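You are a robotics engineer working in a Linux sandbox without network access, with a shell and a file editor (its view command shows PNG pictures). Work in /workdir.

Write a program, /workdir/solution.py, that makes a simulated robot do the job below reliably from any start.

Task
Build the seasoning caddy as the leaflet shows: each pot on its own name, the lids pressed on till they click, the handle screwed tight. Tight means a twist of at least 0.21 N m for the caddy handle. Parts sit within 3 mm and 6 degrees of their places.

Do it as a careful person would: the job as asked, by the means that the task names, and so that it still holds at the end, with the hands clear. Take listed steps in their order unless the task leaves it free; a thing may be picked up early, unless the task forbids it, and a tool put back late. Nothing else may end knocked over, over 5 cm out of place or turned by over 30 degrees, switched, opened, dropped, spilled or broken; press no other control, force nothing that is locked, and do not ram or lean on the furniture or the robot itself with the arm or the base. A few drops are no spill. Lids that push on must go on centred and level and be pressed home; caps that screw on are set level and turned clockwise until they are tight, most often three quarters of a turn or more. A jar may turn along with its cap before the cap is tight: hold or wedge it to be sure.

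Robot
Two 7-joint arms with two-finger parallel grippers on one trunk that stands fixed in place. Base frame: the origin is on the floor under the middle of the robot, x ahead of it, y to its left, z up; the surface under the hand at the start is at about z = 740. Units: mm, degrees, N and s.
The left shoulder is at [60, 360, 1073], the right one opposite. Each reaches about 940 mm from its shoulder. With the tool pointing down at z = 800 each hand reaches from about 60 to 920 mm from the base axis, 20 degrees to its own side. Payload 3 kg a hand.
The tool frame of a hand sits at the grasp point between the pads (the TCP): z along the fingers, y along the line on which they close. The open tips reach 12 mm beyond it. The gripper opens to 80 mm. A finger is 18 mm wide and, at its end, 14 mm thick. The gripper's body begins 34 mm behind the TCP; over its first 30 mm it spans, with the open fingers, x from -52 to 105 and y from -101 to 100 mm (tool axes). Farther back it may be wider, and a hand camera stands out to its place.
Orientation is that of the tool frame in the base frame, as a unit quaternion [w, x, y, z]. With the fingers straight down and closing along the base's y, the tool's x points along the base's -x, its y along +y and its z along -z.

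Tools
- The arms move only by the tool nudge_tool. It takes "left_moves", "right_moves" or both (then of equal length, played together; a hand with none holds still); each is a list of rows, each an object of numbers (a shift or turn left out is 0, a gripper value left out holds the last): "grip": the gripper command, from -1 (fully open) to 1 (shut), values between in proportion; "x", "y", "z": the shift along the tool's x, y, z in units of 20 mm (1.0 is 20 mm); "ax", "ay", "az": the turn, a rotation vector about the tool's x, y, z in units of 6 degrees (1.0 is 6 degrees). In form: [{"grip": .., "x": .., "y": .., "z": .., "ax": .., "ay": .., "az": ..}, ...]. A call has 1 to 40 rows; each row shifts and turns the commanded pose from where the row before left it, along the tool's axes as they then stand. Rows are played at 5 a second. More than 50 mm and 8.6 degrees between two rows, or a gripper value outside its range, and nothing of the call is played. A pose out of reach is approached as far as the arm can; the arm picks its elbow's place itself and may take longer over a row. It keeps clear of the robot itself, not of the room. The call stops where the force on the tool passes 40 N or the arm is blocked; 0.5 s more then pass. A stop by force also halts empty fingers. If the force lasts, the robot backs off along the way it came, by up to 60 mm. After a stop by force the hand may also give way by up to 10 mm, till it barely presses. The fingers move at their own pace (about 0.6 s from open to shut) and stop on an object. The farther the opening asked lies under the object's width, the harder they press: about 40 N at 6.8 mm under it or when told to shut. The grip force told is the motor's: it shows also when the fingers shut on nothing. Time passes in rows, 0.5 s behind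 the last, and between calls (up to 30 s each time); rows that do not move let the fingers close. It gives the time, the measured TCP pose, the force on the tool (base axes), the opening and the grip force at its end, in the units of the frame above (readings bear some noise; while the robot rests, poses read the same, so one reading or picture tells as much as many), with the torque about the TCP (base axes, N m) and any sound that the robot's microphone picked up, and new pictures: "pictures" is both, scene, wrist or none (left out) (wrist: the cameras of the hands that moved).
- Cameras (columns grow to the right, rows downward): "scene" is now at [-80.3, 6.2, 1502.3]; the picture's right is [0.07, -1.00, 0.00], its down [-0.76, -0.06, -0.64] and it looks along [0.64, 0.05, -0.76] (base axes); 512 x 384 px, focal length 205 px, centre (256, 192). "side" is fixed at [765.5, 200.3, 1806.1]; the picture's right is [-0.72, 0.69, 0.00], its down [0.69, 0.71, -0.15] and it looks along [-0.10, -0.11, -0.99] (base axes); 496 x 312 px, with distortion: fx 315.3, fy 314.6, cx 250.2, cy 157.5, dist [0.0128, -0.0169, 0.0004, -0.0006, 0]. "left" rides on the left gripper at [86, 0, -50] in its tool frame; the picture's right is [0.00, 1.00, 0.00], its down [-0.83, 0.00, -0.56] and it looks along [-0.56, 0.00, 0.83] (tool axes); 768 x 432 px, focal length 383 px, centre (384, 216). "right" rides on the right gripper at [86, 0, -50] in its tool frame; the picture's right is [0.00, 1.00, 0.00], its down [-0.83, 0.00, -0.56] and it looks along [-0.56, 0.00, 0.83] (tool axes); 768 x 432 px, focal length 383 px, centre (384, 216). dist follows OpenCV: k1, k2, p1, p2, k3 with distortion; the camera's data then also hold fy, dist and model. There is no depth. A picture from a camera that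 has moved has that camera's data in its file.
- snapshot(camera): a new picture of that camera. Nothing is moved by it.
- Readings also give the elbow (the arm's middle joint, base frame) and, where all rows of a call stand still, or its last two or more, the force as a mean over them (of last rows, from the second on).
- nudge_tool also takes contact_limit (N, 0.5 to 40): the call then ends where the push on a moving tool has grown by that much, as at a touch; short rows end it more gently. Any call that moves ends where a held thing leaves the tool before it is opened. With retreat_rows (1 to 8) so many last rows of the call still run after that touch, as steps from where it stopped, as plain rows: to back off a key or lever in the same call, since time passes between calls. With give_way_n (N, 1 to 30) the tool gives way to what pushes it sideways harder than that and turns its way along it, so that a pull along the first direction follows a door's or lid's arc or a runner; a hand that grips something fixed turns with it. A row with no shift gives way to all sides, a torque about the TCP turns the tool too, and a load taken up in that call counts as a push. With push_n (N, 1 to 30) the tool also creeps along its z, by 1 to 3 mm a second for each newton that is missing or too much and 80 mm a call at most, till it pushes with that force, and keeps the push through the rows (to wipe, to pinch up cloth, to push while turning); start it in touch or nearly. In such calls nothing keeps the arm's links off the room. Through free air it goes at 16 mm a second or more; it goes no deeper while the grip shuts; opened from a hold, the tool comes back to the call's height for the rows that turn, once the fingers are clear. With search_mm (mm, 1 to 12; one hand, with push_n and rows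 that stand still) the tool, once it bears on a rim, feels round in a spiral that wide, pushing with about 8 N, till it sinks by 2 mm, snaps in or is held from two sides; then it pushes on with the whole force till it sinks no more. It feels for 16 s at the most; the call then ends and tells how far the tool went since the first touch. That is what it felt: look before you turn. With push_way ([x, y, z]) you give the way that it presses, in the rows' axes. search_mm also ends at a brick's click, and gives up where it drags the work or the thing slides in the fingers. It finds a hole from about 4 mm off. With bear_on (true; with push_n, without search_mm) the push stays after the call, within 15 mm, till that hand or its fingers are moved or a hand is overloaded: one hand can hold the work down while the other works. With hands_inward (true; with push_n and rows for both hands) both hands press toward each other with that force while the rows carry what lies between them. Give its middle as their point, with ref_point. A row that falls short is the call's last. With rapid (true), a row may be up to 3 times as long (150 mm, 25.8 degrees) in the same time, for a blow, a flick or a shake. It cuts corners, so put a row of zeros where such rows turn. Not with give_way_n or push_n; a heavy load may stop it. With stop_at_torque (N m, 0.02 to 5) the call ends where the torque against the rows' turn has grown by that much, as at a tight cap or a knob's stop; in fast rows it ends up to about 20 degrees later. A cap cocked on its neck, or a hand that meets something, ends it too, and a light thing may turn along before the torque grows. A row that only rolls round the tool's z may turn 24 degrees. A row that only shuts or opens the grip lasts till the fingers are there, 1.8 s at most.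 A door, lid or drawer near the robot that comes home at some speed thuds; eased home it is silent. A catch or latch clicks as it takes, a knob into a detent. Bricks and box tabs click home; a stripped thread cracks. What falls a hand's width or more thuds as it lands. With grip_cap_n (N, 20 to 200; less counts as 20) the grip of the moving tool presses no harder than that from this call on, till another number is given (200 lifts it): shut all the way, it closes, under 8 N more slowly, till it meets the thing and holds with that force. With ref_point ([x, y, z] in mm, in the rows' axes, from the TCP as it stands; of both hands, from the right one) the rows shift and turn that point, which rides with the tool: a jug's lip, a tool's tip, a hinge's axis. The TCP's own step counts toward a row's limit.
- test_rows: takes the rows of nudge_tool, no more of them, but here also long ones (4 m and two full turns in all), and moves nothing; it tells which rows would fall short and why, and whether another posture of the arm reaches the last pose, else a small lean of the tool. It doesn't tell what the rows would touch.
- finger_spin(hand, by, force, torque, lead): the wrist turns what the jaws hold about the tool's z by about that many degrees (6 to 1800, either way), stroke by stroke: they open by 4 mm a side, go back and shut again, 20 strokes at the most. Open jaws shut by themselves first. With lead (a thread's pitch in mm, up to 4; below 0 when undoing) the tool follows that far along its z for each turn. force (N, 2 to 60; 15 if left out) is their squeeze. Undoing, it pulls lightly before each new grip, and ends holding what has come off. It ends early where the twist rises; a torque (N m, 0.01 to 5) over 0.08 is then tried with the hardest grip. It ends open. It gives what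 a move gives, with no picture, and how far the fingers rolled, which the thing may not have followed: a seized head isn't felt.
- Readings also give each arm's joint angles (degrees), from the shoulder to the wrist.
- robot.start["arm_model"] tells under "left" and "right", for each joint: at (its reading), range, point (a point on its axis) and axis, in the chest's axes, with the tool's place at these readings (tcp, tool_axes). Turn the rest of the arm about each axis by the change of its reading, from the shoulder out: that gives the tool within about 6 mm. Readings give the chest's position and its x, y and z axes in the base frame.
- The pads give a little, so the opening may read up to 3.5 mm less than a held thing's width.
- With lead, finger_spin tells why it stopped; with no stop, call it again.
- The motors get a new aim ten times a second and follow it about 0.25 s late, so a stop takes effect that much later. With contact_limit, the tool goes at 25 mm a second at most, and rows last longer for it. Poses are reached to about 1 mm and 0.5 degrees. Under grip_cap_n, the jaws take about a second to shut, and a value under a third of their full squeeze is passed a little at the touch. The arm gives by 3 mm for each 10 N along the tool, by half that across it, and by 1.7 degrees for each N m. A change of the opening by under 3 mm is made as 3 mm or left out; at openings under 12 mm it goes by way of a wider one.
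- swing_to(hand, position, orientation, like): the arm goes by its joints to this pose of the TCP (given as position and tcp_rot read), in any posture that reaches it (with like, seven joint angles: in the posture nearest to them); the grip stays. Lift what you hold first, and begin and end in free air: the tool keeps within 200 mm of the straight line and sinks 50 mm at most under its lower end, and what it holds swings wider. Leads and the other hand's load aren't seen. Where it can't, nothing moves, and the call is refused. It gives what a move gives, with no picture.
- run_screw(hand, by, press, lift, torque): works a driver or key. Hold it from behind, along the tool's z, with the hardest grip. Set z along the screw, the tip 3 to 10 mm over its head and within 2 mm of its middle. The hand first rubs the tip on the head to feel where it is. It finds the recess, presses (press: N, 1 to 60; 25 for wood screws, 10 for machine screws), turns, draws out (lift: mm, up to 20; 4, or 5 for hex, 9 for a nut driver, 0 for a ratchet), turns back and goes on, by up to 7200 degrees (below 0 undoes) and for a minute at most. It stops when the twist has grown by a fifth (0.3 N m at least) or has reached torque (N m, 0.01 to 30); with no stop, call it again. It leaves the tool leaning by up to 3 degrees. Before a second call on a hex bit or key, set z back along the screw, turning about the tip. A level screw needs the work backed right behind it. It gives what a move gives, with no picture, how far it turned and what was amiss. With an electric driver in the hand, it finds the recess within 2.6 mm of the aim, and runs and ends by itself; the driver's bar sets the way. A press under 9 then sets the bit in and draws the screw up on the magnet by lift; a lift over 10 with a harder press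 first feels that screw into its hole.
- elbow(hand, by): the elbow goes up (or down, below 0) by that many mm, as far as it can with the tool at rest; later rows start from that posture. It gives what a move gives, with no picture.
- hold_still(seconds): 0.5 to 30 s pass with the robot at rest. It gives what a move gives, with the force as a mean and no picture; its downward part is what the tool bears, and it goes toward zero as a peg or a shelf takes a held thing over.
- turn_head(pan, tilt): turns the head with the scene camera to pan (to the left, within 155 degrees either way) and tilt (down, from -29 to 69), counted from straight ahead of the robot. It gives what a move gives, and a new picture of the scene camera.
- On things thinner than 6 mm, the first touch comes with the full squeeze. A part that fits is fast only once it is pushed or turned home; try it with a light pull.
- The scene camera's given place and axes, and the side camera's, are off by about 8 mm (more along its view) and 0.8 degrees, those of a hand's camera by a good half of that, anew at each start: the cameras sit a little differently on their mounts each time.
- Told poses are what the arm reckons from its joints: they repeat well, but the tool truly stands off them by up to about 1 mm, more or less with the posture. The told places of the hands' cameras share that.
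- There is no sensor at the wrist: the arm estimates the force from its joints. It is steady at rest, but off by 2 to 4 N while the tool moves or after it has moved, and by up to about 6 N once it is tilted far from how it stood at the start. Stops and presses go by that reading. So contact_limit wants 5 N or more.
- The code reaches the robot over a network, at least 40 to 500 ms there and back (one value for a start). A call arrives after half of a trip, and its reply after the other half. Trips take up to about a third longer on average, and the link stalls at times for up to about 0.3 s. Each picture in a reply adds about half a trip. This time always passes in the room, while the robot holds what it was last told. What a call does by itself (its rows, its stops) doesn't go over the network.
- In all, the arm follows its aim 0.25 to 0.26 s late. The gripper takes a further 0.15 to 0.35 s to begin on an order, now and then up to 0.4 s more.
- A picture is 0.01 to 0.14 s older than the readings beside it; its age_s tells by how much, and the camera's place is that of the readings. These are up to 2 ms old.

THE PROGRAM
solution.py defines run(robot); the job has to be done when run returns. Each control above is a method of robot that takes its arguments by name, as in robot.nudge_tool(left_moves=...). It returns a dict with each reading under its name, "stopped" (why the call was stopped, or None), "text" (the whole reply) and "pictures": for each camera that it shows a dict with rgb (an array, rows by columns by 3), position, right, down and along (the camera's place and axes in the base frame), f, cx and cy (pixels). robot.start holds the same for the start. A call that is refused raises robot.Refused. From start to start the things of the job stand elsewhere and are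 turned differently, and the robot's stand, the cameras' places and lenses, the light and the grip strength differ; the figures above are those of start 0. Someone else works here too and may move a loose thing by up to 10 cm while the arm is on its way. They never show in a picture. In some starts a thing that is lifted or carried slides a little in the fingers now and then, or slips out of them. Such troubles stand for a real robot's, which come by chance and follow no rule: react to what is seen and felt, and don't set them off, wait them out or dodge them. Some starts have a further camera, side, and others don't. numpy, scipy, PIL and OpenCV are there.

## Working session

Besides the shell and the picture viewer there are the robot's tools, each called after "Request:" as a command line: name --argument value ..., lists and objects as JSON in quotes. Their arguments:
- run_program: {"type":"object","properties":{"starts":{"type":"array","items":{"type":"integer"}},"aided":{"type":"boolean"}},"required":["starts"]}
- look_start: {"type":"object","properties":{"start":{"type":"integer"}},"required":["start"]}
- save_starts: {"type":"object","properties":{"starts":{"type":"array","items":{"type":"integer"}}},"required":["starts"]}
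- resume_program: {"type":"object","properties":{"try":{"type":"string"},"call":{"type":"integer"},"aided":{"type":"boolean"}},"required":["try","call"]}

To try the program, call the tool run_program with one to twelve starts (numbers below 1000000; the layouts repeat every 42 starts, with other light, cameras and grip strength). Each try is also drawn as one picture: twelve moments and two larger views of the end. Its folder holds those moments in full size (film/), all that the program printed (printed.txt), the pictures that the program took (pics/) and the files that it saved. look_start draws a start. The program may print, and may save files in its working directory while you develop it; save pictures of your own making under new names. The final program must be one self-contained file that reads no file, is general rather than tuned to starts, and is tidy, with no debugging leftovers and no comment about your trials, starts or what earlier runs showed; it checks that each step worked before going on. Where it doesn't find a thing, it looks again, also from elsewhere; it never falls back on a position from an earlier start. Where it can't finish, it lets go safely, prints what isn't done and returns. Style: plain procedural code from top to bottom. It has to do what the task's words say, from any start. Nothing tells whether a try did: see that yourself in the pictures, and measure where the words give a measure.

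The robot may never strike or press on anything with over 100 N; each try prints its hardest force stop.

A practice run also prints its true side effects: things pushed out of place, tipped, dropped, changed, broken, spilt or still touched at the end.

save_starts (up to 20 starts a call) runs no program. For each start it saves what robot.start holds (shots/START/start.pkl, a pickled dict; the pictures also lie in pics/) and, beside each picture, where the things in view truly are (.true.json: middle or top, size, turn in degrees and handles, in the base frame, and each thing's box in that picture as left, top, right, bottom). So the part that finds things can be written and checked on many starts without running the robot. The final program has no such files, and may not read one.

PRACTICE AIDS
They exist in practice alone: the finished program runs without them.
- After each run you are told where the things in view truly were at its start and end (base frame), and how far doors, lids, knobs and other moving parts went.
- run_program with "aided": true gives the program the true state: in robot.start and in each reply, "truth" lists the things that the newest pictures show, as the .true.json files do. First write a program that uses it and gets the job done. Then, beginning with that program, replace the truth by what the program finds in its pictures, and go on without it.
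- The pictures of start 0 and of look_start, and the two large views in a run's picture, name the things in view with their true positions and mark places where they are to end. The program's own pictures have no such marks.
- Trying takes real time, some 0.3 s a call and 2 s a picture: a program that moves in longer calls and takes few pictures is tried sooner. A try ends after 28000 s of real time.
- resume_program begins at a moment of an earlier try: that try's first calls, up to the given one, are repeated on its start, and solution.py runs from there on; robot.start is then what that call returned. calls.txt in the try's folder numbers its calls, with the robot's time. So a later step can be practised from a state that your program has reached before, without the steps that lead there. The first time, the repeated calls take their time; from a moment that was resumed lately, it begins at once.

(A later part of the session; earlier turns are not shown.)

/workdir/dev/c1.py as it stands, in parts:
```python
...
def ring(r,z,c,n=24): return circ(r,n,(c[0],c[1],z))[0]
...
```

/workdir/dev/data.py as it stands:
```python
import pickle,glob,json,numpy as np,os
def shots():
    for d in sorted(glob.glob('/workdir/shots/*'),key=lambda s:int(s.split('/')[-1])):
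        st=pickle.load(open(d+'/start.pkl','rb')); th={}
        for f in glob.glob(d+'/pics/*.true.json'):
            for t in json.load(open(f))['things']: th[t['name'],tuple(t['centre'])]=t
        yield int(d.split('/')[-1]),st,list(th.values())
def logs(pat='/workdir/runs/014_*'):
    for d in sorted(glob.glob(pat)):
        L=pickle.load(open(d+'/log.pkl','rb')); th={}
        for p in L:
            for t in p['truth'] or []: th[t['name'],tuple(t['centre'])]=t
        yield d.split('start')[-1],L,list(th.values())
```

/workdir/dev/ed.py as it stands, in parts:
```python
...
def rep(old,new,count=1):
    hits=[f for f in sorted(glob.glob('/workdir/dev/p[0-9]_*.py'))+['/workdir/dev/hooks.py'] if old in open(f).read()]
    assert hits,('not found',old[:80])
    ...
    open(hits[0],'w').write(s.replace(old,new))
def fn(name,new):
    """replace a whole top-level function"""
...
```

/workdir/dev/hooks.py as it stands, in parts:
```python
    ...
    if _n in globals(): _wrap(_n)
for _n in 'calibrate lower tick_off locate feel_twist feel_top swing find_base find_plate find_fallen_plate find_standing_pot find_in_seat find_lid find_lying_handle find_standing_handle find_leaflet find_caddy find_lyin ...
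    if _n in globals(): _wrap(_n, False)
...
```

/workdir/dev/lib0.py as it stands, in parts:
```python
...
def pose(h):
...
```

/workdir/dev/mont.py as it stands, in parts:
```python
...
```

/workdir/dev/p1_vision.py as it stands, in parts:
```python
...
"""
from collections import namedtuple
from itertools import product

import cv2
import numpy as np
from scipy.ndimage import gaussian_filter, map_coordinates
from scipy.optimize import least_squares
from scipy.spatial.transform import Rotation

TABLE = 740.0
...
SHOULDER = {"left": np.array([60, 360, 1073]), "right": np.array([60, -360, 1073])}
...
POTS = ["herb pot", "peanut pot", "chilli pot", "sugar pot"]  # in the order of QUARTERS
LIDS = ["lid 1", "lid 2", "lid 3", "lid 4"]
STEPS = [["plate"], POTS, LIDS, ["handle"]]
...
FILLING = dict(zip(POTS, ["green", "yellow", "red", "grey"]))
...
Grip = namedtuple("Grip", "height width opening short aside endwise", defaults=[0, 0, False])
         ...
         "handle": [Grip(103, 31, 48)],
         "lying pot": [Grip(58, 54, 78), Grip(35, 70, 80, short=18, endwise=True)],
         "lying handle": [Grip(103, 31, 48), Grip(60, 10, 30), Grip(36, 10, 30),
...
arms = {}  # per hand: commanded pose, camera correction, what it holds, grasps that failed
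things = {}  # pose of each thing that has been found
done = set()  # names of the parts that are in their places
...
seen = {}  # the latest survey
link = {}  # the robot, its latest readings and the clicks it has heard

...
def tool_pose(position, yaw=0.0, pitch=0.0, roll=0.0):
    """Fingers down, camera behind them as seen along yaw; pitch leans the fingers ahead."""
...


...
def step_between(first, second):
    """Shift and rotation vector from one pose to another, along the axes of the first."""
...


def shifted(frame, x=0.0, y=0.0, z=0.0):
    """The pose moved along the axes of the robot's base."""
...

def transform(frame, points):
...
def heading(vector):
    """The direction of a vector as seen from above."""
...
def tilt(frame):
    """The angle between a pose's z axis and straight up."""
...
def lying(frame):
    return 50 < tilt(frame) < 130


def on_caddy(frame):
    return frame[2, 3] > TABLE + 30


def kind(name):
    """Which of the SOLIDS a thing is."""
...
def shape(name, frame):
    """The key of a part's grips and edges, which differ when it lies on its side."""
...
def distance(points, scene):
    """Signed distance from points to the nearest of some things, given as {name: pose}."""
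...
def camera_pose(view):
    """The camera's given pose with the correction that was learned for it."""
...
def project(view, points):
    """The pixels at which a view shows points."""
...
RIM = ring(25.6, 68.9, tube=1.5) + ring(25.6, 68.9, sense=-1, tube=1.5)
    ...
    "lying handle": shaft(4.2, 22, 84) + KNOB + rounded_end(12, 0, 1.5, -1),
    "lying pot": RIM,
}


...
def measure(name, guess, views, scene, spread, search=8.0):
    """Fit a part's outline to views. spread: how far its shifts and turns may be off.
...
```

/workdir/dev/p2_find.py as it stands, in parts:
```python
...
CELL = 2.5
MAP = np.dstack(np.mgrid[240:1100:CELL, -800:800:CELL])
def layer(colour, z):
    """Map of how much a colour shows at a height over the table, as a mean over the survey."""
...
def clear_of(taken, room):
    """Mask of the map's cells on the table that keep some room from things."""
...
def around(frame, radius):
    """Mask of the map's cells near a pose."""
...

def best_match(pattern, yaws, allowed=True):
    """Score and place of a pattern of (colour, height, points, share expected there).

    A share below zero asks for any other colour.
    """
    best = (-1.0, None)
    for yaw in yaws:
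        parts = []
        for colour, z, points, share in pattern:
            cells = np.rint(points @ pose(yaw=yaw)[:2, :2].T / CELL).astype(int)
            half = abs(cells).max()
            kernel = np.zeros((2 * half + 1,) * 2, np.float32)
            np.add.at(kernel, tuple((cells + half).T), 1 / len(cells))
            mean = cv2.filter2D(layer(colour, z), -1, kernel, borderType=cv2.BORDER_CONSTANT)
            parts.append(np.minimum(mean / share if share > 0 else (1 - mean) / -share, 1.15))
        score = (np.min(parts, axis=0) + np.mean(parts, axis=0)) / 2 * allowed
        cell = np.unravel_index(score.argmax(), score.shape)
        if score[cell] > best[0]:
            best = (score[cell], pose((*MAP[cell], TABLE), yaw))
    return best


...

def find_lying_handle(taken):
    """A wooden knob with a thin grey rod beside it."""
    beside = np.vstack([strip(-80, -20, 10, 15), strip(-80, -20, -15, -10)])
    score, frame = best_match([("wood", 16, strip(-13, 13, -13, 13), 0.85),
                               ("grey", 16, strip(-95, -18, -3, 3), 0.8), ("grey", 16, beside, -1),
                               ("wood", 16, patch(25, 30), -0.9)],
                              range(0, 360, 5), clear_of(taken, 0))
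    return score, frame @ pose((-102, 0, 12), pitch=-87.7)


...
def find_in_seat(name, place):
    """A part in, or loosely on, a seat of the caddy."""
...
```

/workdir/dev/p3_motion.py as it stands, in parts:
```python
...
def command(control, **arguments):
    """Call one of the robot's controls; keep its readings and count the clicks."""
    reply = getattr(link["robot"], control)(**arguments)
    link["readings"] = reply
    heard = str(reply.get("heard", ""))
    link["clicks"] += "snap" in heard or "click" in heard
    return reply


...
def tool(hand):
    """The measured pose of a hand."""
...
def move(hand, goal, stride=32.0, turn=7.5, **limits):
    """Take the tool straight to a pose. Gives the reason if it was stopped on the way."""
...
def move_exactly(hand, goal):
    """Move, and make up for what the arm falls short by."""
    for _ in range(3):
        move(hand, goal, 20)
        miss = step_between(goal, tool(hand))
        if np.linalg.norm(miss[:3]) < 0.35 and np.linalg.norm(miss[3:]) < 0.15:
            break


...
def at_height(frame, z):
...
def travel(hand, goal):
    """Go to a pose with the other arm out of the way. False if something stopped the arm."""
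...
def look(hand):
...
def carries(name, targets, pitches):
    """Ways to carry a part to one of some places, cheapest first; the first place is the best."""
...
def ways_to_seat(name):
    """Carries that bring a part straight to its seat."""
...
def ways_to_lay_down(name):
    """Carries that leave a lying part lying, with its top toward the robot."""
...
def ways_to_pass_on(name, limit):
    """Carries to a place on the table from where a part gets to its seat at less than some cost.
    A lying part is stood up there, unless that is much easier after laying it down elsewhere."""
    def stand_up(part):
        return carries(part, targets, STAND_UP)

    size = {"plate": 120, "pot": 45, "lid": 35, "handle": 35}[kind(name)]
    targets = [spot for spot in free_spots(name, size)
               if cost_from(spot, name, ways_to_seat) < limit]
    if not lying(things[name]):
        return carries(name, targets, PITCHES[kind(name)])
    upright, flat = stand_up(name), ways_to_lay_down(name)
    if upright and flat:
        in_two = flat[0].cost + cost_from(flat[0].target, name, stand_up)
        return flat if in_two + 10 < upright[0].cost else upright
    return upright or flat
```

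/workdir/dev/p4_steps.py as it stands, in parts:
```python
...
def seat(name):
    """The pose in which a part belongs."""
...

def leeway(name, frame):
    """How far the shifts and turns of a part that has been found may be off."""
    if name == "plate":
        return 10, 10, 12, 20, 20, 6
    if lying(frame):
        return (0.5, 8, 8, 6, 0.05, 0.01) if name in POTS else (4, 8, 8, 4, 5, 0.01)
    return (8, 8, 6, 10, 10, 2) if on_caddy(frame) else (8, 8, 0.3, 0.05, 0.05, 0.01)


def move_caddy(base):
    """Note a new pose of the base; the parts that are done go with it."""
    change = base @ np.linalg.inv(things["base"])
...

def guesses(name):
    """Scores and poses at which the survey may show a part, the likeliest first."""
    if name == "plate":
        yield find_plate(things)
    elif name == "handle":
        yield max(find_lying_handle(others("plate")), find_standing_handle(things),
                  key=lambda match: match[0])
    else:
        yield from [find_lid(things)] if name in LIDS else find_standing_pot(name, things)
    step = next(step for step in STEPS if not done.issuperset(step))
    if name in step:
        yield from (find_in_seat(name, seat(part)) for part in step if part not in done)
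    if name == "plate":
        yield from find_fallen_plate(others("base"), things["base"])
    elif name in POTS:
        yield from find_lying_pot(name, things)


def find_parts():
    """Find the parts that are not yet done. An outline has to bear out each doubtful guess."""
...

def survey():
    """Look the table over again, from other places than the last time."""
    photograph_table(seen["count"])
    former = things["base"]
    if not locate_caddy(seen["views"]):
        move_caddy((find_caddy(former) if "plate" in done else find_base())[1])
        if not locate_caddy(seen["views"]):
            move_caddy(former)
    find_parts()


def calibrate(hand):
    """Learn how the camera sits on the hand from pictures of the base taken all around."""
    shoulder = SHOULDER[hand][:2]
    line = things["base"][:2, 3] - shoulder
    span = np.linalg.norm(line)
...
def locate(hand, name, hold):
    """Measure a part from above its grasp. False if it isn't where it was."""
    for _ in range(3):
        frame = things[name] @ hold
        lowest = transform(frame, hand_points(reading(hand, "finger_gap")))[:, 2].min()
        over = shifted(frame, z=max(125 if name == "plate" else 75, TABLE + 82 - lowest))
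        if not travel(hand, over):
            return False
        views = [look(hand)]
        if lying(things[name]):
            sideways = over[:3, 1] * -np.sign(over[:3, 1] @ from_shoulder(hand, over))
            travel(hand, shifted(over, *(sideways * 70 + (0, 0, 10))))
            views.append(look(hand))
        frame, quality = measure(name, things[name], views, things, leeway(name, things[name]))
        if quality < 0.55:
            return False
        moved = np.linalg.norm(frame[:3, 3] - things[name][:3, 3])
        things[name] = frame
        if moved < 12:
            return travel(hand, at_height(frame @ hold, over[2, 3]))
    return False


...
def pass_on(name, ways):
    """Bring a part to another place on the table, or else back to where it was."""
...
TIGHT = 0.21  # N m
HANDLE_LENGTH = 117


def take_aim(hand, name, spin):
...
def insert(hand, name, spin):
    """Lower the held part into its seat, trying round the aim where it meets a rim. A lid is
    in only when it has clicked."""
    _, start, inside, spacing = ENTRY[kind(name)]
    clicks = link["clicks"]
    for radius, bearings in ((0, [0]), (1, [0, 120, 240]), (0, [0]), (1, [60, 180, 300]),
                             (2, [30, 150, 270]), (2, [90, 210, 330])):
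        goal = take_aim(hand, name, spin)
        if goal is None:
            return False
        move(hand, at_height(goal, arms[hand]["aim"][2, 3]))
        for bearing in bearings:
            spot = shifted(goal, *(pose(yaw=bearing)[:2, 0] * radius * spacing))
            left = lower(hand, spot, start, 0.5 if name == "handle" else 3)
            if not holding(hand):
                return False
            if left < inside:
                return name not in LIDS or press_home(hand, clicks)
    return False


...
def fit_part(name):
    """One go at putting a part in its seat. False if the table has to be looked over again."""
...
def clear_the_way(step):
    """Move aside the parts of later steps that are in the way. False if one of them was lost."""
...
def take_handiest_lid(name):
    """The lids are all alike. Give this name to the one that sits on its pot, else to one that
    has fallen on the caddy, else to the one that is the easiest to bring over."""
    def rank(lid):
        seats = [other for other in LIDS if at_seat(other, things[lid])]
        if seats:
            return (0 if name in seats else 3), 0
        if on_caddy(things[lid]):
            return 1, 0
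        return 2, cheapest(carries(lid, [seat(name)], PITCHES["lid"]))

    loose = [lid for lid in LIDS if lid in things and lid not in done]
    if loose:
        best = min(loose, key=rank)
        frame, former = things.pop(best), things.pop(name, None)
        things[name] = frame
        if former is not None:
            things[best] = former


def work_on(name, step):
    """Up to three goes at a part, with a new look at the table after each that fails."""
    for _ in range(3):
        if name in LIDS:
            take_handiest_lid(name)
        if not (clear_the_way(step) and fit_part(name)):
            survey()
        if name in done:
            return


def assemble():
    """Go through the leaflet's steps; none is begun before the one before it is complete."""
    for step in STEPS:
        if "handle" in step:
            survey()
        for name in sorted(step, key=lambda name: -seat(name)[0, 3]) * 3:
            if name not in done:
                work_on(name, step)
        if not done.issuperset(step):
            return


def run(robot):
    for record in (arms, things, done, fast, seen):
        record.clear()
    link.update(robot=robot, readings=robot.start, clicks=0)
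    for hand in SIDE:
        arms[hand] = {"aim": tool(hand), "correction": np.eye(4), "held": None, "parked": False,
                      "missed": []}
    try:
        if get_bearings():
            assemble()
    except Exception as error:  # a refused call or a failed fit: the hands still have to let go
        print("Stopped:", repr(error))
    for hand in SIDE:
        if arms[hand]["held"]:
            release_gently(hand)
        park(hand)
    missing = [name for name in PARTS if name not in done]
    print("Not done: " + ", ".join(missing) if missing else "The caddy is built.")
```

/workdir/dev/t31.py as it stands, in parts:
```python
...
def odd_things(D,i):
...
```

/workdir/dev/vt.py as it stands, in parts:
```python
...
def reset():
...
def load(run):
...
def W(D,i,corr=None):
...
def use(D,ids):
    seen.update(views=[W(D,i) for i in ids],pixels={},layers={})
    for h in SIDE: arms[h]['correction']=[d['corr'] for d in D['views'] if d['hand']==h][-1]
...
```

```bash
cd /workdir/dev; cat > t30.py <<'E'
exec(open('t31.py').read().split("if __name__")[0])
CASES=[('047_start2026',97,'sugar pot'),('047_start2026',139,'sugar pot'),('047_start2029',22,'chilli pot'),('047_start2031',58,'peanut pot'),('047_start2035',22,'herb pot'),('047_start2035',66,'herb pot'),
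 ('046_start2023',77,'lid'),('046_start2024',76,'lid'),('046_start2027',44,'lid'),('046_start2028',55,'lid'),('046_start2028',70,'lid'),('046_start2033',44,'lid')]
if __name__=='__main__':
  ims=[]
  for run,s,name in CASES:
    reset(); D=load(run); V_=D['views']; row=[]; t=odd_things(D,s)[-1]; c=np.array(t['centre'],float)
    for i in range(s,s+8):
        v=W(D,i); p=project(v,c); 
        if 30<p[0]<738 and 30<p[1]<330:
            d=np.linalg.norm(camera_pose(v)[:3,3]-c); k=d/383*160/130
            M=np.array([[-k,0,80+k*p[0]],[0,-k,80+k*p[1]]]); row.append((d,cv2.warpAffine(v['rgb'][:,:,::-1],M,(160,160),flags=cv2.INTER_CUBIC)))
    row=[r for d,r in sorted(row,key=lambda r:r[0])]
    ims.append(np.hstack((row+[np.zeros((160,160,3),np.uint8)]*6)[:4]))
  cv2.imwrite('m.png',np.hstack([np.vstack(ims[:6]),np.vstack(ims[6:])]))
E
python3 t30.py
```

```text
Traceback (most recent call last):
  File "/workdir/dev/t30.py", line 1, in <module>
    exec(open('t31.py').read().split("if __name__")[0])
    ~~~~^^^^^^^^^^^^^^^^^^^^^^^^^^^^^^^^^^^^^^^^^^^^^^^
  File "<string>", line 1
    exec(open('t17.py').read().split("
                                     ^
SyntaxError: unterminated string literal (detected at line 1)
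```

View /workdir/dev/m.png

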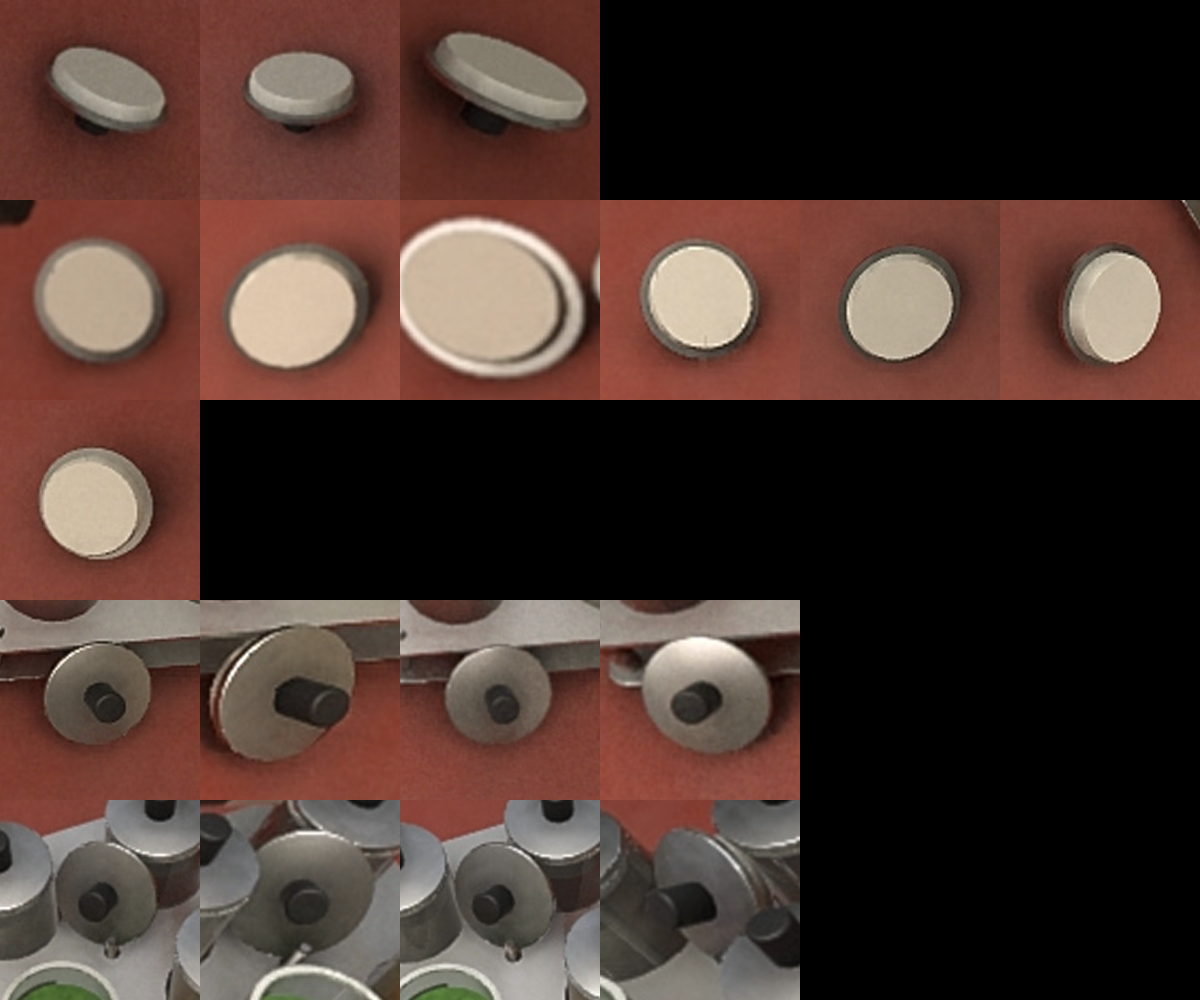

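```bash
cd /workdir/dev; cat > off.py <<'E'
exec(open('t17.py').read().split("if __na"+"me")[0])
def odd_things(D,i):
    T={}
    for j in range(i,i+8):
        for t in D['views'][j]['truth'] or []: T[t['name'],tuple(np.round(np.array(t['centre'])/8))]=t
    return [t for (n,_),t in T.items() if ('lid' in n and (t['tilt']>8 or not (abs(t['centre'][2]-754)<2 or abs(t['centre'][2]-824)<2))) or (n.endswith('pot') and not (t['tilt']<3 and t['centre'][2]<784) and not (t['tilt']>87 and t['centre'][2]<769))]
CASES=[('047_start2026',97,'sugar pot'),('047_start2026',139,'sugar pot'),('047_start2029',22,'chilli pot'),('047_start2031',58,'peanut pot'),('047_start2035',22,'herb pot'),('047_start2035',66,'herb pot'),
 ('046_start2023',77,'lid'),('046_start2024',76,'lid'),('046_start2027',44,'lid'),('046_start2028',55,'lid'),('046_start2028',70,'lid'),('046_start2033',44,'lid')]
E
cat > t30.py <<'E'
exec(open('off.py').read())
ims=[]
for run,s,name in CASES[:6]:
    reset(); D=load(run); V_=D['views']; row=[]; t=odd_things(D,s)[-1]; c=np.array(t['centre'],float)
    for i in range(s,s+8):
        v=W(D,i); p=project(v,c); 
        if 30<p[0]<738 and 30<p[1]<330:
            d=np.linalg.norm(camera_pose(v)[:3,3]-c); k=d/383*180/130
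            M=np.array([[-k,0,90+k*p[0]],[0,-k,90+k*p[1]]]); row.append((d,cv2.warpAffine(v['rgb'][:,:,::-1],M,(180,180),flags=cv2.INTER_CUBIC)))
    row=[r for d,r in sorted(row,key=lambda r:r[0])]
    ims.append(np.hstack((row+[np.zeros((180,180,3),np.uint8)]*6)[:6]))
cv2.imwrite('m.png',np.vstack(ims)); print(t)
E
python3 t30.py
```

```text
{'name': 'herb seasoning pot', 'centre': [697.0, 135.0, 802.0], 'size': [54.0, 54.0, 70.0], 'yaw': -88.0, 'tilt': 76, 'foot_top_z': [763.0, 841.0]}
```

View /workdir/dev/m.png

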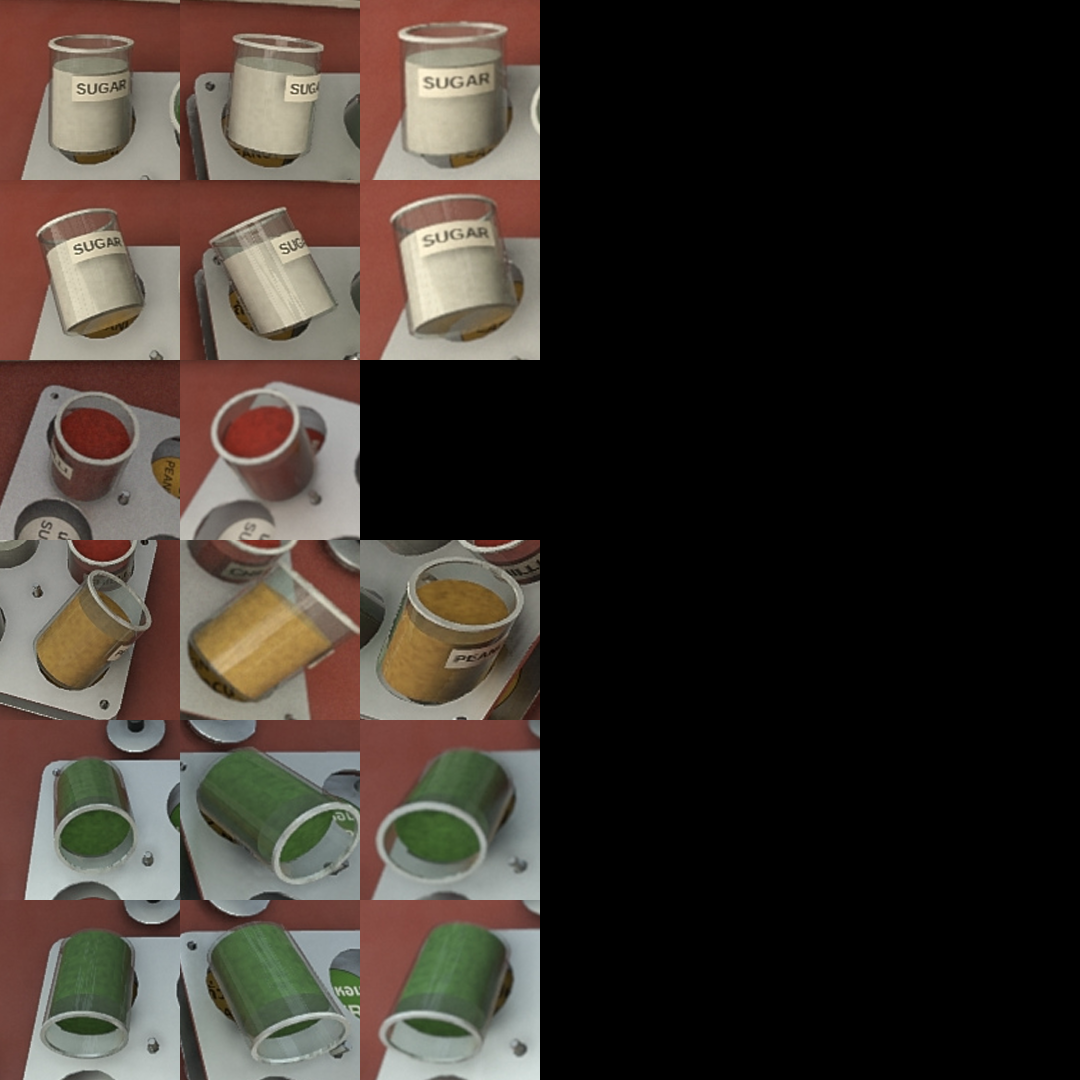

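```bash
cd /workdir/dev; mkdir -p bak8; cp p[1-4]_*.py bak8/; cat > t32.py <<'E'
exec(open('off.py').read())
def circle(radius, z, count=24):
    angles = np.linspace(0, 2 * np.pi, count, endpoint=False)
    return np.c_[radius * np.cos(angles), radius * np.sin(angles), np.full(count, z)]

def askew_matches(marks, pitches, heights, allowed):
    window = np.ix_(allowed.any(1), allowed.any(0))
    levels = np.arange(heights[0] - 20, heights[-1] + 21)
    volumes = {colour: np.array([layer(colour, CELL * k)[window] for k in levels]) for colour,*_ in marks}
    volumes = {c: np.pad(v, ((0,0),(20,20),(20,20))) for c,v in volumes.items()}
    n=len(heights); a,b=allowed[window].shape
    matches = []
    for pitch in pitches:
        for yaw in np.arange(0, 360, 10 / max(np.sin(np.radians(pitch)), 0.02)):
            turn, parts = pose(yaw=yaw, pitch=pitch), []
            for colour, points, share in marks:
                cells = np.rint(transform(turn, points) / CELL).astype(int)+20
                mean = sum(volumes[colour][k:k+n, i:i+a, j:j+b] for i, j, k in cells) / len(cells)
                parts.append(np.minimum(mean / share if share > 0 else (1 - mean) / -share, 1.15))
            score = (np.min(parts, axis=0) + np.mean(parts, axis=0)) / 2 * allowed[window]
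            k, *cell = np.unravel_index(score.argmax(), score.shape)
            matches.append((score.max(), shifted(turn, *MAP[window][tuple(cell)], TABLE + CELL * heights[k]),[p[(k,*cell)] for p in parts]))
    return sorted(matches, key=lambda m: -m[0])

def marks_of(name):
    if name in POTS:
        core=np.vstack([circle(10,z,3) for z in (-25,-10,8)])
        fill=("grey", core, -1) if FILLING[name]=="red" else (FILLING[name], core, 0.85)
        return [("line", circle(25.5, 34), 0.55), ("line", np.vstack([circle(19,34,12),circle(32,34,12)]), -0.85), fill]
    return [("edge", circle(26.6,-4), 0.75), ("black", np.vstack([circle(3,z,3) for z in (6,12)]), 0.9), ("black", circle(19,-3,12), -0.8),("edge", circle(19,-3,12), -0.8)]
if 1:
  for run,s,name in CASES:
    if name=='lid': name='lid 1'
    reset(); D=load(run); t=odd_things(D,s)[-1]; c=np.array(t['centre'],float)
    if t['tilt']>120: continue
    use(D,range(s,s+8)); th=D['views'][s]['things']; things.update({k:v for k,v in th.items() if k!=name}); dn=D['views'][s]['done']
    t0=time.time()
    M=askew_matches(marks_of(name),range(0,100,10),range(8,44),around(things['base'],130))
    print(run,s,name,c,t['tilt'],sorted(dn),f'{time.time()-t0:.0f}s')
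    shown=[]
    for sc,F,parts in M:
        if any(np.linalg.norm(F[:3,3]-G[:3,3])<12 and F[:3,2]@G[:3,2]>0.9 for G in shown): continue
        shown.append(F); G=F@pose((0,0,-35 if name in POTS else -14))
        T,q=measure(name,G,seen['views'],{k:v for k,v in things.items() if k in dn},(6,6,6,10,10,.01))
        cc=transform(T,np.array([0,0,35 if name in POTS else 14]))
        print(f'   {sc:.2f}',np.array(parts),F[:3,3]-c,f'{tilt(F):.0f} -> q{q:.2f}',cc-c,f'{tilt(T):.0f}')
        if len(shown)==4: break
E
python3 t32.py
```

```text
047_start2026 97 sugar pot [726. 171. 803.] 48 ['chilli pot', 'herb pot', 'plate'] 7s
   0.96 [0.96 0.98 0.97] [-28.5 -91.  -25.5] 20 -> q0.70 [-15.   -85.01 -21.28] 0
   0.92 [0.89 0.99 0.95] [-26. -76. -23.] 20 -> q0.70 [-15.03 -84.91 -21.27] 0
   0.90 [0.93 0.99 0.88] [ -16. -101.  -23.] 20 -> q0.70 [-14.88 -85.07 -21.29] 0
   0.89 [0.84 0.86 1.13] [-1. 14. -8.] 40 -> q0.43 [ 1.44 10.91 -8.22] 35
047_start2026 139 sugar pot [723. 177. 802.] 74 ['chilli pot', 'herb pot', 'plate'] 5s
   0.95 [0.94 0.97 0.95] [-25.5 -97.  -22. ] 20 -> q0.68 [-11.39 -90.41 -20.42] 0
   0.90 [0.86 0.98 0.99] [-23. -82. -22.] 20 -> q0.68 [-11.4  -90.34 -20.43] 0
   0.90 [0.97 0.96 0.87] [ -10.5 -104.5  -27. ] 20 -> q0.68 [-11.27 -90.47 -20.45] 1
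   0.89 [0.89 0.83 1.15] [-0.5 -2.   0.5] 70 -> q0.56 [ 0.2  -1.42 -0.6 ] 73
047_start2029 22 chilli pot [700.  26. 814.] 0 ['plate'] 5s
   0.91 [1.09 0.96 0.85] [-2.5 -6.  -4. ] 10 -> q0.97 [0.39 0.44 0.09] 1
   0.90 [1.1  1.02 0.82] [ 7.5 -1.   1. ] 10 -> q0.97 [0.43 0.46 0.07] 1
   0.86 [1.15 0.99 0.75] [-2.5  6.5 -1.5] 10 -> q0.97 [0.41 0.49 0.06] 1
   0.85 [0.87 1.   0.8 ] [-15.    1.5   1. ] 20 -> q0.58 [-10.08  -0.66  -5.1 ] 16
047_start2031 58 peanut pot [ 739. -119.  803.] 44 ['chilli pot', 'herb pot', 'plate', 'sugar pot'] 5s
   0.72 [0.83 0.7  0.72] [16.  11.5 -8. ] 50 -> q0.44 [12.45  4.17 -7.24] 44
   0.71 [0.7  0.8  0.69] [ 3.5 11.5  4.5] 40 -> q0.57 [3.56 5.68 0.64] 45
   0.67 [0.68 0.86 0.62] [ 6.   9.  -5.5] 90 -> q0.41 [ 23.17   3.29 -19.46] 76
   0.66 [0.64 0.94 0.6 ] [11.   1.5 -8. ] 40 -> q0.37 [ 9.55  5.6  -9.62] 42
047_start2035 22 herb pot [695. 133. 802.] 60 ['plate'] 5s
   0.86 [0.9  1.08 0.79] [-5.  -3.  -4.5] 50 -> q0.83 [-0.43 -1.26 -0.94] 60
   0.82 [0.78 1.07 0.77] [ 5.  -3.   5.5] 70 -> q0.83 [-0.31 -1.2  -0.81] 60
   0.76 [0.68 1.05 0.81] [-20.  -3.  -7.] 30 -> q0.83 [-0.82 -1.45 -1.32] 59
   0.72 [0.65 1.04 0.65] [-15.  -15.5  -4.5] 40 -> q0.82 [-0.78 -1.51 -1.26] 59
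047_start2035 66 herb pot [697. 135. 802.] 76 ['plate'] 5s
   0.84 [0.8  0.97 0.91] [5.5 5.  8. ] 90 -> q0.75 [-1.05 -0.26 -1.9 ] 73
   0.76 [0.73 1.04 0.69] [-2.  5. -2.] 70 -> q0.74 [-1.17 -0.34 -2.01] 73
   0.70 [0.64 1.02 0.64] [ -7.  -5. -12.] 60 -> q0.73 [-1.41 -0.72 -2.22] 73
   0.68 [0.65 0.84 0.65] [ 18.    7.5 -32. ] 70 -> q0.36 [ 16.27   6.07 -31.42] 66
046_start2024 76 lid 1 [604.  36. 805.] 58 ['chilli pot', 'herb pot', 'lid 2', 'lid 3', 'lid 4', 'peanut pot', 'plate', 'sugar pot'] 5s
   1.00 [1.15 0.97 0.97 1.01] [ 41.  -28.5  20. ] 0 -> q0.80 [ 40.93 -28.24  19.32] 1
   0.91 [0.88 1.07 0.93 0.89] [-41.5 -61.   20. ] 20 -> q0.81 [-38.09 -60.86  19.49] 3
   0.90 [0.92 0.94 0.94 0.88] [ 43.5 -28.5  10. ] 30 -> q0.79 [ 41.3  -28.26  18.46] 4
   0.89 [0.87 1.08 0.85 0.89] [-6.5 41.5 35. ] 90 -> q0.26 [-7.14 38.12 28.92] 88
046_start2028 55 lid 1 [523. -69. 766.] 47 ['chilli pot', 'herb pot', 'lid 1', 'peanut pot', 'plate', 'sugar pot'] 6s
   1.02 [1.   1.08 1.05 1.02] [157.  -53.5  56.5] 0 -> q0.85 [156.87 -51.76  57.43] 1
   0.90 [0.83 1.07 1.06 0.88] [157.  -53.5  51.5] 30 -> q0.84 [156.88 -51.75  57.39] 1
   0.89 [0.82 1.06 1.05 0.91] [157. -51.  54.] 30 -> q0.84 [156.86 -51.75  57.43] 1
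   0.88 [0.81 1.04 1.13 0.83] [159.5 -46.   44. ] 40 -> q0.84 [157.16 -51.57  56.89] 1
046_start2033 44 lid 1 [ 708. -122.  828.] 14 ['chilli pot', 'herb pot', 'lid 2', 'peanut pot', 'plate', 'sugar pot'] 6s
   1.01 [1.02 1.08 1.11 0.98] [-0.5 -0.5 -0.5] 10 -> q0.80 [ 0.84  0.13 -1.89] 14
   0.97 [1.03 1.08 0.94 0.95] [ 4.5 84.5 -8. ] 0 -> q0.82 [ 2.96 85.68 -5.46] 1
   0.94 [0.95 1.07 1.12 0.87] [ 2.  -0.5 -8. ] 40 -> q0.79 [ 0.92  0.1  -2.01] 15
   0.93 [0.93 1.08 1.14 0.86] [ 2.  -0.5 -5.5] 30 -> q0.78 [ 0.87  0.12 -1.96] 14
```

```bash
cd /workdir/dev; cat ed.py; grep -n "on_caddy\|lying(\|\"layers\"\|layers=" p[1-4]_*.py | cut -c1-150
```

```text
import glob
def rep(old,new,count=1):
    hits=[f for f in sorted(glob.glob('/workdir/dev/p[0-9]_*.py'))+['/workdir/dev/hooks.py'] if old in open(f).read()]
    assert hits,('not found',old[:80])
    s=open(hits[0]).read(); assert count==0 or s.count(old)==count,('count',s.count(old),old[:80])
    open(hits[0],'w').write(s.replace(old,new))
def fn(name,new):
    """replace a whole top-level function"""
    import re
    for f in sorted(glob.glob('/workdir/dev/p[0-9]_*.py')):
        s=open(f).read(); m=re.search(r'^def '+name+r'\(.*?(?=^\n\n\S|\Z)',s,re.S|re.M)
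        if m:
            new=new.strip('\n')
            open(f,'w').write(s[:m.start()]+(new+'\n' if new else '')+(s[m.end():] if new else s[m.end():].lstrip('\n'))); return
    raise KeyError(name)
p1_vision.py:152:def lying(frame):
p1_vision.py:156:def on_caddy(frame):
p1_vision.py:167:    return "lying " + kind(name) if lying(frame) and kind(name) in ("pot", "handle") else kind(name)
p1_vision.py:318:    with_knob = name in LIDS and on_caddy(frame) and view["gap"] > 20
p2_find.py:12:    if (colour, z) not in seen["layers"]:
p2_find.py:22:        seen["layers"][colour, z] = sums[0] / (sums[1] + 1)
p2_find.py:23:    return seen["layers"][colour, z]
p3_motion.py:273:    elif lying(frame):
p3_motion.py:295:        askew = abs(goal[2, 1]) if lying(frame) else 0
p3_motion.py:335:    return [] if lying(things[name]) else carries(name, [seat(name)], PITCHES[kind(name)])
p3_motion.py:383:    if not lying(things[name]):
p4_steps.py:24:    if lying(frame):
p4_steps.py:26:    return (8, 8, 6, 10, 10, 2) if on_caddy(frame) else (8, 8, 0.3, 0.05, 0.05, 0.01)
p4_steps.py:39:    seen.update(views=[], layers={}, count=seen.get("count", 0) + 1)
p4_steps.py:142:            seen["layers"].clear()
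p4_steps.py:175:        if lying(things[name]):
p4_steps.py:246:    elif not lying(things[name]):
p4_steps.py:485:    aslant = name in LIDS and on_caddy(things[name]) and not seated  # the table will level it
p4_steps.py:512:        pitches = LYING if lying(things[name]) else PITCHES[kind(name)]
p4_steps.py:527:            ways = ways_to_lay_down(name) if lying(things[name]) else ways_to_pass_on(name, 110)
p4_steps.py:540:        if on_caddy(things[lid]):
```

```bash
cd /workdir/dev; cat > e60.py <<'E'
from ed import *
rep('''from collections import namedtuple
from itertools import product

import cv2
import numpy as np
''','''from collections import namedtuple
from functools import lru_cache
from itertools import product

import cv2
import numpy as np
from numpy.lib.stride_tricks import sliding_window_view
''')
rep('''         "lying pot": [Grip(58, 54, 78),''','''         "lying lid": [Grip(9, 54, 76, short=5)],
         "lying pot": [Grip(58, 54, 78),''')
rep('''link = {}  # the robot, its latest readings and the clicks it has heard''','''link = {}  # the robot, its latest readings, and how many clicks and knocks there have been''')
rep('''    return 50 < tilt(frame) < 130


def on_caddy(frame):
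    return frame[2, 3] > TABLE + 30
''','''    return tilt(frame) > 62


def perched(name, frame):
    """Is this a pot or a lid that rests on something else than the table, or aslant?"""
    return name in POTS + LIDS and (frame[2, 3] > TABLE + 30 or 6 < tilt(frame) % 90 < 84)
''')
rep('''    return "lying " + kind(name) if lying(frame) and kind(name) in ("pot", "handle") else kind(name)''','''    return "lying " + kind(name) if lying(frame) and name != "plate" else kind(name)''')
rep('''    "lying pot": RIM,
''','''    "lying pot": RIM,
    "lying lid": ring(26.65, 9.4),
''')
rep('''name in LIDS and on_caddy(frame) and view["gap"] > 20''','''shape(name, frame) == "lid" and perched(name, frame) and view["gap"] > 20''')
fn('layer','''
@lru_cache(maxsize=48)
def layer(colour, z):
    """Map of how much a colour shows at a height over the table, as a mean over the survey."""
    x, y = MAP[0, 0]
    cells = np.array([[0, CELL, x], [CELL, 0, y], [0, 0, TABLE + z], [0, 0, 1]])
    sums = np.zeros((2, *MAP.shape[:2]), np.float32)
    for view in seen["views"]:
        lens = np.c_[np.eye(3, 2) * view["f"], np.r_[view["centre"], 1], np.zeros(3)]
        to_pixels = lens @ np.linalg.inv(camera_pose(view)) @ cells
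        sums += [cv2.warpPerspective(share & view["past fingers"], to_pixels, MAP.shape[1::-1],
                                     flags=cv2.INTER_LINEAR | cv2.WARP_INVERSE_MAP)
                 for share in (view["colours"][colour], 255)]
    return sums[0] / (sums[1] + 1)
''')
fn('best_match','''
def rate(means, pattern):
    """Score from how much of each piece's colour shows, against the share that is expected.

    A share below zero asks for any other colour.
    """
    parts = [np.minimum(mean / share if share > 0 else (1 - mean) / -share, 1.15)
             for mean, (*_, share) in zip(means, pattern)]
    return (np.min(parts, axis=0) + np.mean(parts, axis=0)) / 2


def best_match(pattern, yaws, allowed=True):
    """Score and place of a pattern of pieces (colour, height, points, share)."""
    best = (-1.0, None)
    for yaw in yaws:
        means = []
        for colour, z, points, _ in pattern:
            cells = np.rint(points @ pose(yaw=yaw)[:2, :2].T / CELL).astype(int)
            half = abs(cells).max()
            kernel = np.zeros((2 * half + 1,) * 2, np.float32)
            np.add.at(kernel, tuple((cells + half).T), 1 / len(cells))
            means.append(cv2.filter2D(layer(colour, z), -1, kernel, borderType=cv2.BORDER_CONSTANT))
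        score = rate(means, pattern) * allowed
        cell = np.unravel_index(score.argmax(), score.shape)
        if score[cell] > best[0]:
            best = (score[cell], pose((*MAP[cell], TABLE), yaw))
    return best


def tilted_matches(pattern, pitches, heights, area, taken, room):
    """For each pitch, the score and pose of a pattern of pieces (colour, points in space, share),
    whose middle is in an area of the map, between two heights, and keeps some room from things."""
    window, margin = np.ix_(area.any(1), area.any(0)), 16
    levels = np.arange(heights[0], heights[1] + 1, CELL)
    spots = np.stack(np.broadcast_arrays(*MAP[window].T[..., None], TABLE + levels), -1)
    spots = spots.swapaxes(0, 1)
    allowed = area[window][..., None] & (distance(spots, taken) > room)
    moved = {}  # per colour: its layers, as seen from every offset within the margin
    for colour in {piece[0] for piece in pattern}:
        stack = [np.pad(layer(colour, levels[0] + CELL * level)[window], margin)
                 for level in range(-margin, len(levels) + margin)]
        moved[colour] = sliding_window_view(np.dstack(stack), allowed.shape)

    def match(turn):
        means = [sum(moved[colour][tuple(cell)] for cell in
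                     np.rint(transform(turn, points) / CELL).astype(int) + margin) / len(points)
                 for colour, points, _ in pattern]
        score = rate(means, pattern) * allowed
        return score.max(), shifted(turn, *spots[np.unravel_index(score.argmax(), score.shape)])

    return [max((match(pose(yaw=yaw, pitch=pitch))
                 for yaw in range(0, 360, 30 if pitch < 25 else 12)), key=lambda match: match[0])
            for pitch in pitches]
''')
rep('''def find_lying_handle(taken):''','''def find_fallen(name, taken, base):
    """Some matches for a pot or a lid that has come to rest anyhow on or against the caddy, and
    for a lid on its back anywhere."""
    def hoops(*sizes):
        return np.vstack([np.array(ring(radius, z))[::3, :3] for radius, z in sizes])

    if name in POTS:
        core = hoops((4, -25), (4, -10), (4, 8))
        filling = ("grey", core, -1) if FILLING[name] == "red" else (FILLING[name], core, 0.8)
        pattern = [("line", hoops((25.5, 34)), 0.55), ("line", hoops((19, 34), (32, 34)), -0.85),
                   filling]
        matches = tilted_matches(pattern, range(0, 100, 10), (25, 105), around(base, 150), taken, 18)
        return [(score, frame @ pose((0, 0, -35))) for score, frame in matches]
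    disc = [("edge", hoops((26.6, 0)), 0.75), ("edge", hoops((16, 0)), -0.8),
            ("black", hoops((16, 0)), -0.8)]
    knob, plug = ("black", hoops((3, 9), (3, 15)), 0.9), ("table", hoops((14, -9)), -1)
    matches = (tilted_matches(disc + [knob], range(0, 100, 10), (15, 105), around(base, 150), taken, 1)
               + tilted_matches(disc + [plug], [137], (17.5, 17.5), clear_of(taken, 10), {}, 0))
    return [(score, frame @ pose((0, 0, -10))) for score, frame in matches]


def find_lying_handle(taken):''')
# ---- motion
rep('''    """Call one of the robot's controls; keep its readings and count the clicks."""''','''    """Call one of the robot's controls; keep its readings and count clicks and knocks."""''')
rep('''    link["clicks"] += "snap" in heard or "click" in heard
''','''    link["clicks"] += "snap" in heard or "click" in heard
    link["knocks"] += "passed its limit" in str(reply["stopped"])
''')
rep('''        move(hand, goal, 20)
        miss = step_between(goal, tool(hand))
        if np.linalg.norm(miss[:3]) < 0.35 and np.linalg.norm(miss[3:]) < 0.15:
            break''','''        stopped = move(hand, goal, 20)
        miss = step_between(goal, tool(hand))
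        if stopped or (np.linalg.norm(miss[:3]) < 0.35 and np.linalg.norm(miss[3:]) < 0.15):
            break''')
rep('''        askew = abs(goal[2, 1]) if lying(frame) else 0
''','''        askew = 0 if name == "plate" else abs(goal[2, 1])
''')
rep('''    upright, flat = stand_up(name), ways_to_lay_down(name)
''','''    if name in LIDS:  # set on its edge, it drops the right way up
        return carries(name, [spot @ pose((0, 0, 28), yaw, 60)
                              for spot in targets[:3] for yaw in range(0, 360, 90)], [90])
    upright, flat = stand_up(name), ways_to_lay_down(name)
''')
# ---- steps
fn('leeway','''
def leeway(name, frame):
    """How far the shifts and turns of a part that has been found may be off."""
    if name == "plate":
        return 10, 10, 12, 20, 20, 6
    if perched(name, frame):
        return 8, 8, 6, 10, 10, 2
    if lying(frame):
        return (0.5, 8, 8, 6, 0.05, 0.01) if name in POTS else (4, 8, 8, 4, 5, 0.01)
    return 8, 8, 0.3, 0.05, 0.05, 0.01
''')
rep('''    seen.update(views=[], layers={}, count=seen.get("count", 0) + 1)
''','''    seen.update(views=[], count=seen.get("count", 0) + 1)
    layer.cache_clear()
''')
rep('''            seen["layers"].clear()
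''','''            layer.cache_clear()
''')
rep('''def guesses(name):''','''def photograph_caddy():
    """Add close pictures of the caddy from all round to the survey."""
    middle = things["base"][:3, 3]
    hand = "left" if middle[1] > 0 else "right"
    layer.cache_clear()
    for yaw in heading(middle - SHOULDER[hand]) + np.array([0, -50, -100, 50, 100]):
        travel(hand, tool_pose(transform(pose(middle, yaw), np.array([-90, 0, 240])), yaw))
        seen["views"].append(look(hand))


def due():
    """The parts of the leaflet's present step that are not yet done."""
    step = next((step for step in STEPS if not done.issuperset(step)), [])
    return [name for name in step if name not in done]


def guesses(name):''')
rep('''    step = next(step for step in STEPS if not done.issuperset(step))
    if name in step:
        yield from (find_in_seat(name, seat(part)) for part in step if part not in done)
''','''    if name in due():
        yield from (find_in_seat(name, seat(part)) for part in due())
''')
rep('''def survey():''','''def find_lost_part(name):
    """Take the best-fitting outline of a pot or lid that may have fallen."""
    fits = [measure(name, frame, seen["views"], things, (8, 8, 8, 10, 10, 2), 0)
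            for score, frame in find_fallen(name, things, things["base"]) if score > 0.6]
    for frame, quality in sorted(fits, key=lambda fit: -fit[1]):
        if quality > 0.5 and distance(transform(frame, np.array([0, 0, 15])), things) > 0:
            things[name] = frame
            return


def survey():''')
rep('''            move_caddy(former)
    find_parts()
''','''            move_caddy(former)
    find_parts()
    lost = [name for name in due() if name in POTS + LIDS and name not in things]
    if lost:
        photograph_caddy()
    for name in lost:
        find_lost_part(name)
''')
rep('''        if lying(things[name]):
            sideways''','''        if lying(things[name]) or perched(name, things[name]):
            sideways''')
rep('''    aslant = name in LIDS and on_caddy(things[name]) and not seated  # the table will level it
    ways = [] if aslant else ways_to_seat(name)
''','''    if perched(name, things[name]) and not seated:  # the table will level it
        pass_on(name, ways_to_pass_on(name, 150))
        return False
    ways = ways_to_seat(name)
''')
rep('''        if on_caddy(things[lid]):''','''        if perched(lid, things[lid]):''')
rep('''    has fallen on the caddy, else''','''    has fallen askew, else''')
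rep('''    link.update(robot=robot, readings=robot.start, clicks=0)''','''    link.update(robot=robot, readings=robot.start, clicks=0, knocks=0)''')
rep('''        move(hand, at_height(goal, arms[hand]["aim"][2, 3]))
        for bearing''','''        move(hand, at_height(goal, arms[hand]["aim"][2, 3]))
        if move(hand, shifted(goal, z=start), 5, contact_limit=8):  # something lies in the way
            return False
        for bearing''')
rep('''    """Go through the leaflet's steps; none is begun before the one before it is complete."""''','''    """Go through the leaflet's steps; none is begun before the one before it is complete."""''')
rep('''    for _ in range(3):
        if name in LIDS:
            take_handiest_lid(name)
        if not (clear_the_way(step) and fit_part(name)):
            survey()
        if name in done:
            return
''','''    for _ in range(3):
        if name in done or link["knocks"] >= MOST_KNOCKS:
            return
        if name in LIDS:
            take_handiest_lid(name)
        if not (clear_the_way(step) and fit_part(name)):
            survey()
''')
rep('''            if name not in done:
                work_on(name, step)
''','''            work_on(name, step)
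''')
rep('''HANDLE_LENGTH = 117
''','''HANDLE_LENGTH = 117
MOST_KNOCKS = 4  # after so many stops by force the job is given up
''')
rep("find_caddy find_lying_pot'","find_caddy find_lying_pot find_fallen'")
E
python3 e60.py; sed -i 's/seen.update(views=\[W(D,i) for i in ids\],pixels={},layers={})/seen.update(views=[W(D,i) for i in ids]); layer.cache_clear()/' vt.py
grep -h "stopped in\|stopped" ../runs/04[4-7]*/trace.txt | sed 's/.*stopped/stopped/' | sed 's/[0-9]\+/N/g' | cut -c1-110 | sort | uniq -c | sort -rn | head
cat > t32.py <<'E'
exec(open('off.py').read())
for run,s,name in CASES:
    reset(); D=load(run); t=odd_things(D,s)[-1]; c=np.array(t['centre'],float)
    use(D,range(s,s+8)); th=D['views'][s]['things']; dn=D['views'][s]['done']; done.update(dn); things.update(th)
    find_parts()
    lost=[n for n in due() if n not in things]; t0=time.time()
    print(run,s,name,c,t['tilt'],lost)
    if not lost: print({n:(T[:3,3],round(tilt(T))) for n,T in things.items() if n in due()})
    for name in lost:
        M=find_fallen(name,things,things['base']); mid=np.array([0,0,35 if name in POTS else 14])
        R=[(sc,F,*measure(name,F,seen['views'],things,(8,8,8,10,10,2),0)) for sc,F in M if sc>0.6]
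        for sc,F,T,q in sorted(R,key=lambda r:-r[3])[:3]: print(f'   {sc:.2f}',transform(F,mid)-c,f'{tilt(F):.0f} -> q{q:.2f}',transform(T,mid)-c,f'{tilt(T):.0f}', f'{time.time()-t0:.0f}s')
E
timeout 560 python3 t32.py
```

```text
    257 stopped in row N (left hand): the force on the tool passed its limit at N N (the readings are from after the  
     10 stopped in row N (right hand): the held thing left the tool; the commanded pose is now the measured one 
      9 stopped in row N (left hand): the held thing left the tool; the commanded pose is now the measured one 
      5 stopped in row N (left hand): the held thing left the tool; the commanded pose is now the measured one {'heard
047_start2026 97 sugar pot [726. 171. 803.] 48 ['sugar pot']Traceback (most recent call last):
  File "/workdir/dev/t32.py", line 10, in <module>
    M=find_fallen(name,things,things['base']); mid=np.array([0,0,35 if name in POTS else 14])
  File "/workdir/dev/p2_find.py", line 207, in find_fallen
    matches = tilted_matches(pattern, range(0, 100, 10), (25, 105), around(base, 150), taken, 18)
  File "/workdir/dev/p2_find.py", line 99, in tilted_matches
    return [max((match(pose(yaw=yaw, pitch=pitch))
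            ~~~^^^^^^^^^^^^^^^^^^^^^^^^^^^^^^^^^^^
                 for yaw in range(0, 360, 30 if pitch < 25 else 12)), key=lambda match: match[0])
                 ^^^^^^^^^^^^^^^^^^^^^^^^^^^^^^^^^^^^^^^^^^^^^^^^^^^^^^^^^^^^^^^^^^^^^^^^^^^^^^^^
  File "/workdir/dev/p2_find.py", line 99, in <genexpr>
    return [max((match(pose(yaw=yaw, pitch=pitch))
                 ~~~~~^^^^^^^^^^^^^^^^^^^^^^^^^^^^
  File "/workdir/dev/p2_find.py", line 93, in match
    means = [sum(moved[colour][tuple(cell)] for cell in
             ~~~^^^^^^^^^^^^^^^^^^^^^^^^^^^^^^^^^^^^^^^
                 np.rint(transform(turn, points) / CELL).astype(int) + margin) / len(points)
                 ^^^^^^^^^^^^^^^^^^^^^^^^^^^^^^^^^^^^^^^^^^^^^^^^^^^^^^^^^^^^^
  File "/workdir/dev/p2_find.py", line 93, in <genexpr>
    means = [sum(moved[colour][tuple(cell)] for cell in
                 ~~~~~~~~~~~~~^^^^^^^^^^^^^
IndexError: index 33 is out of bounds for axis 2 with size 33
```

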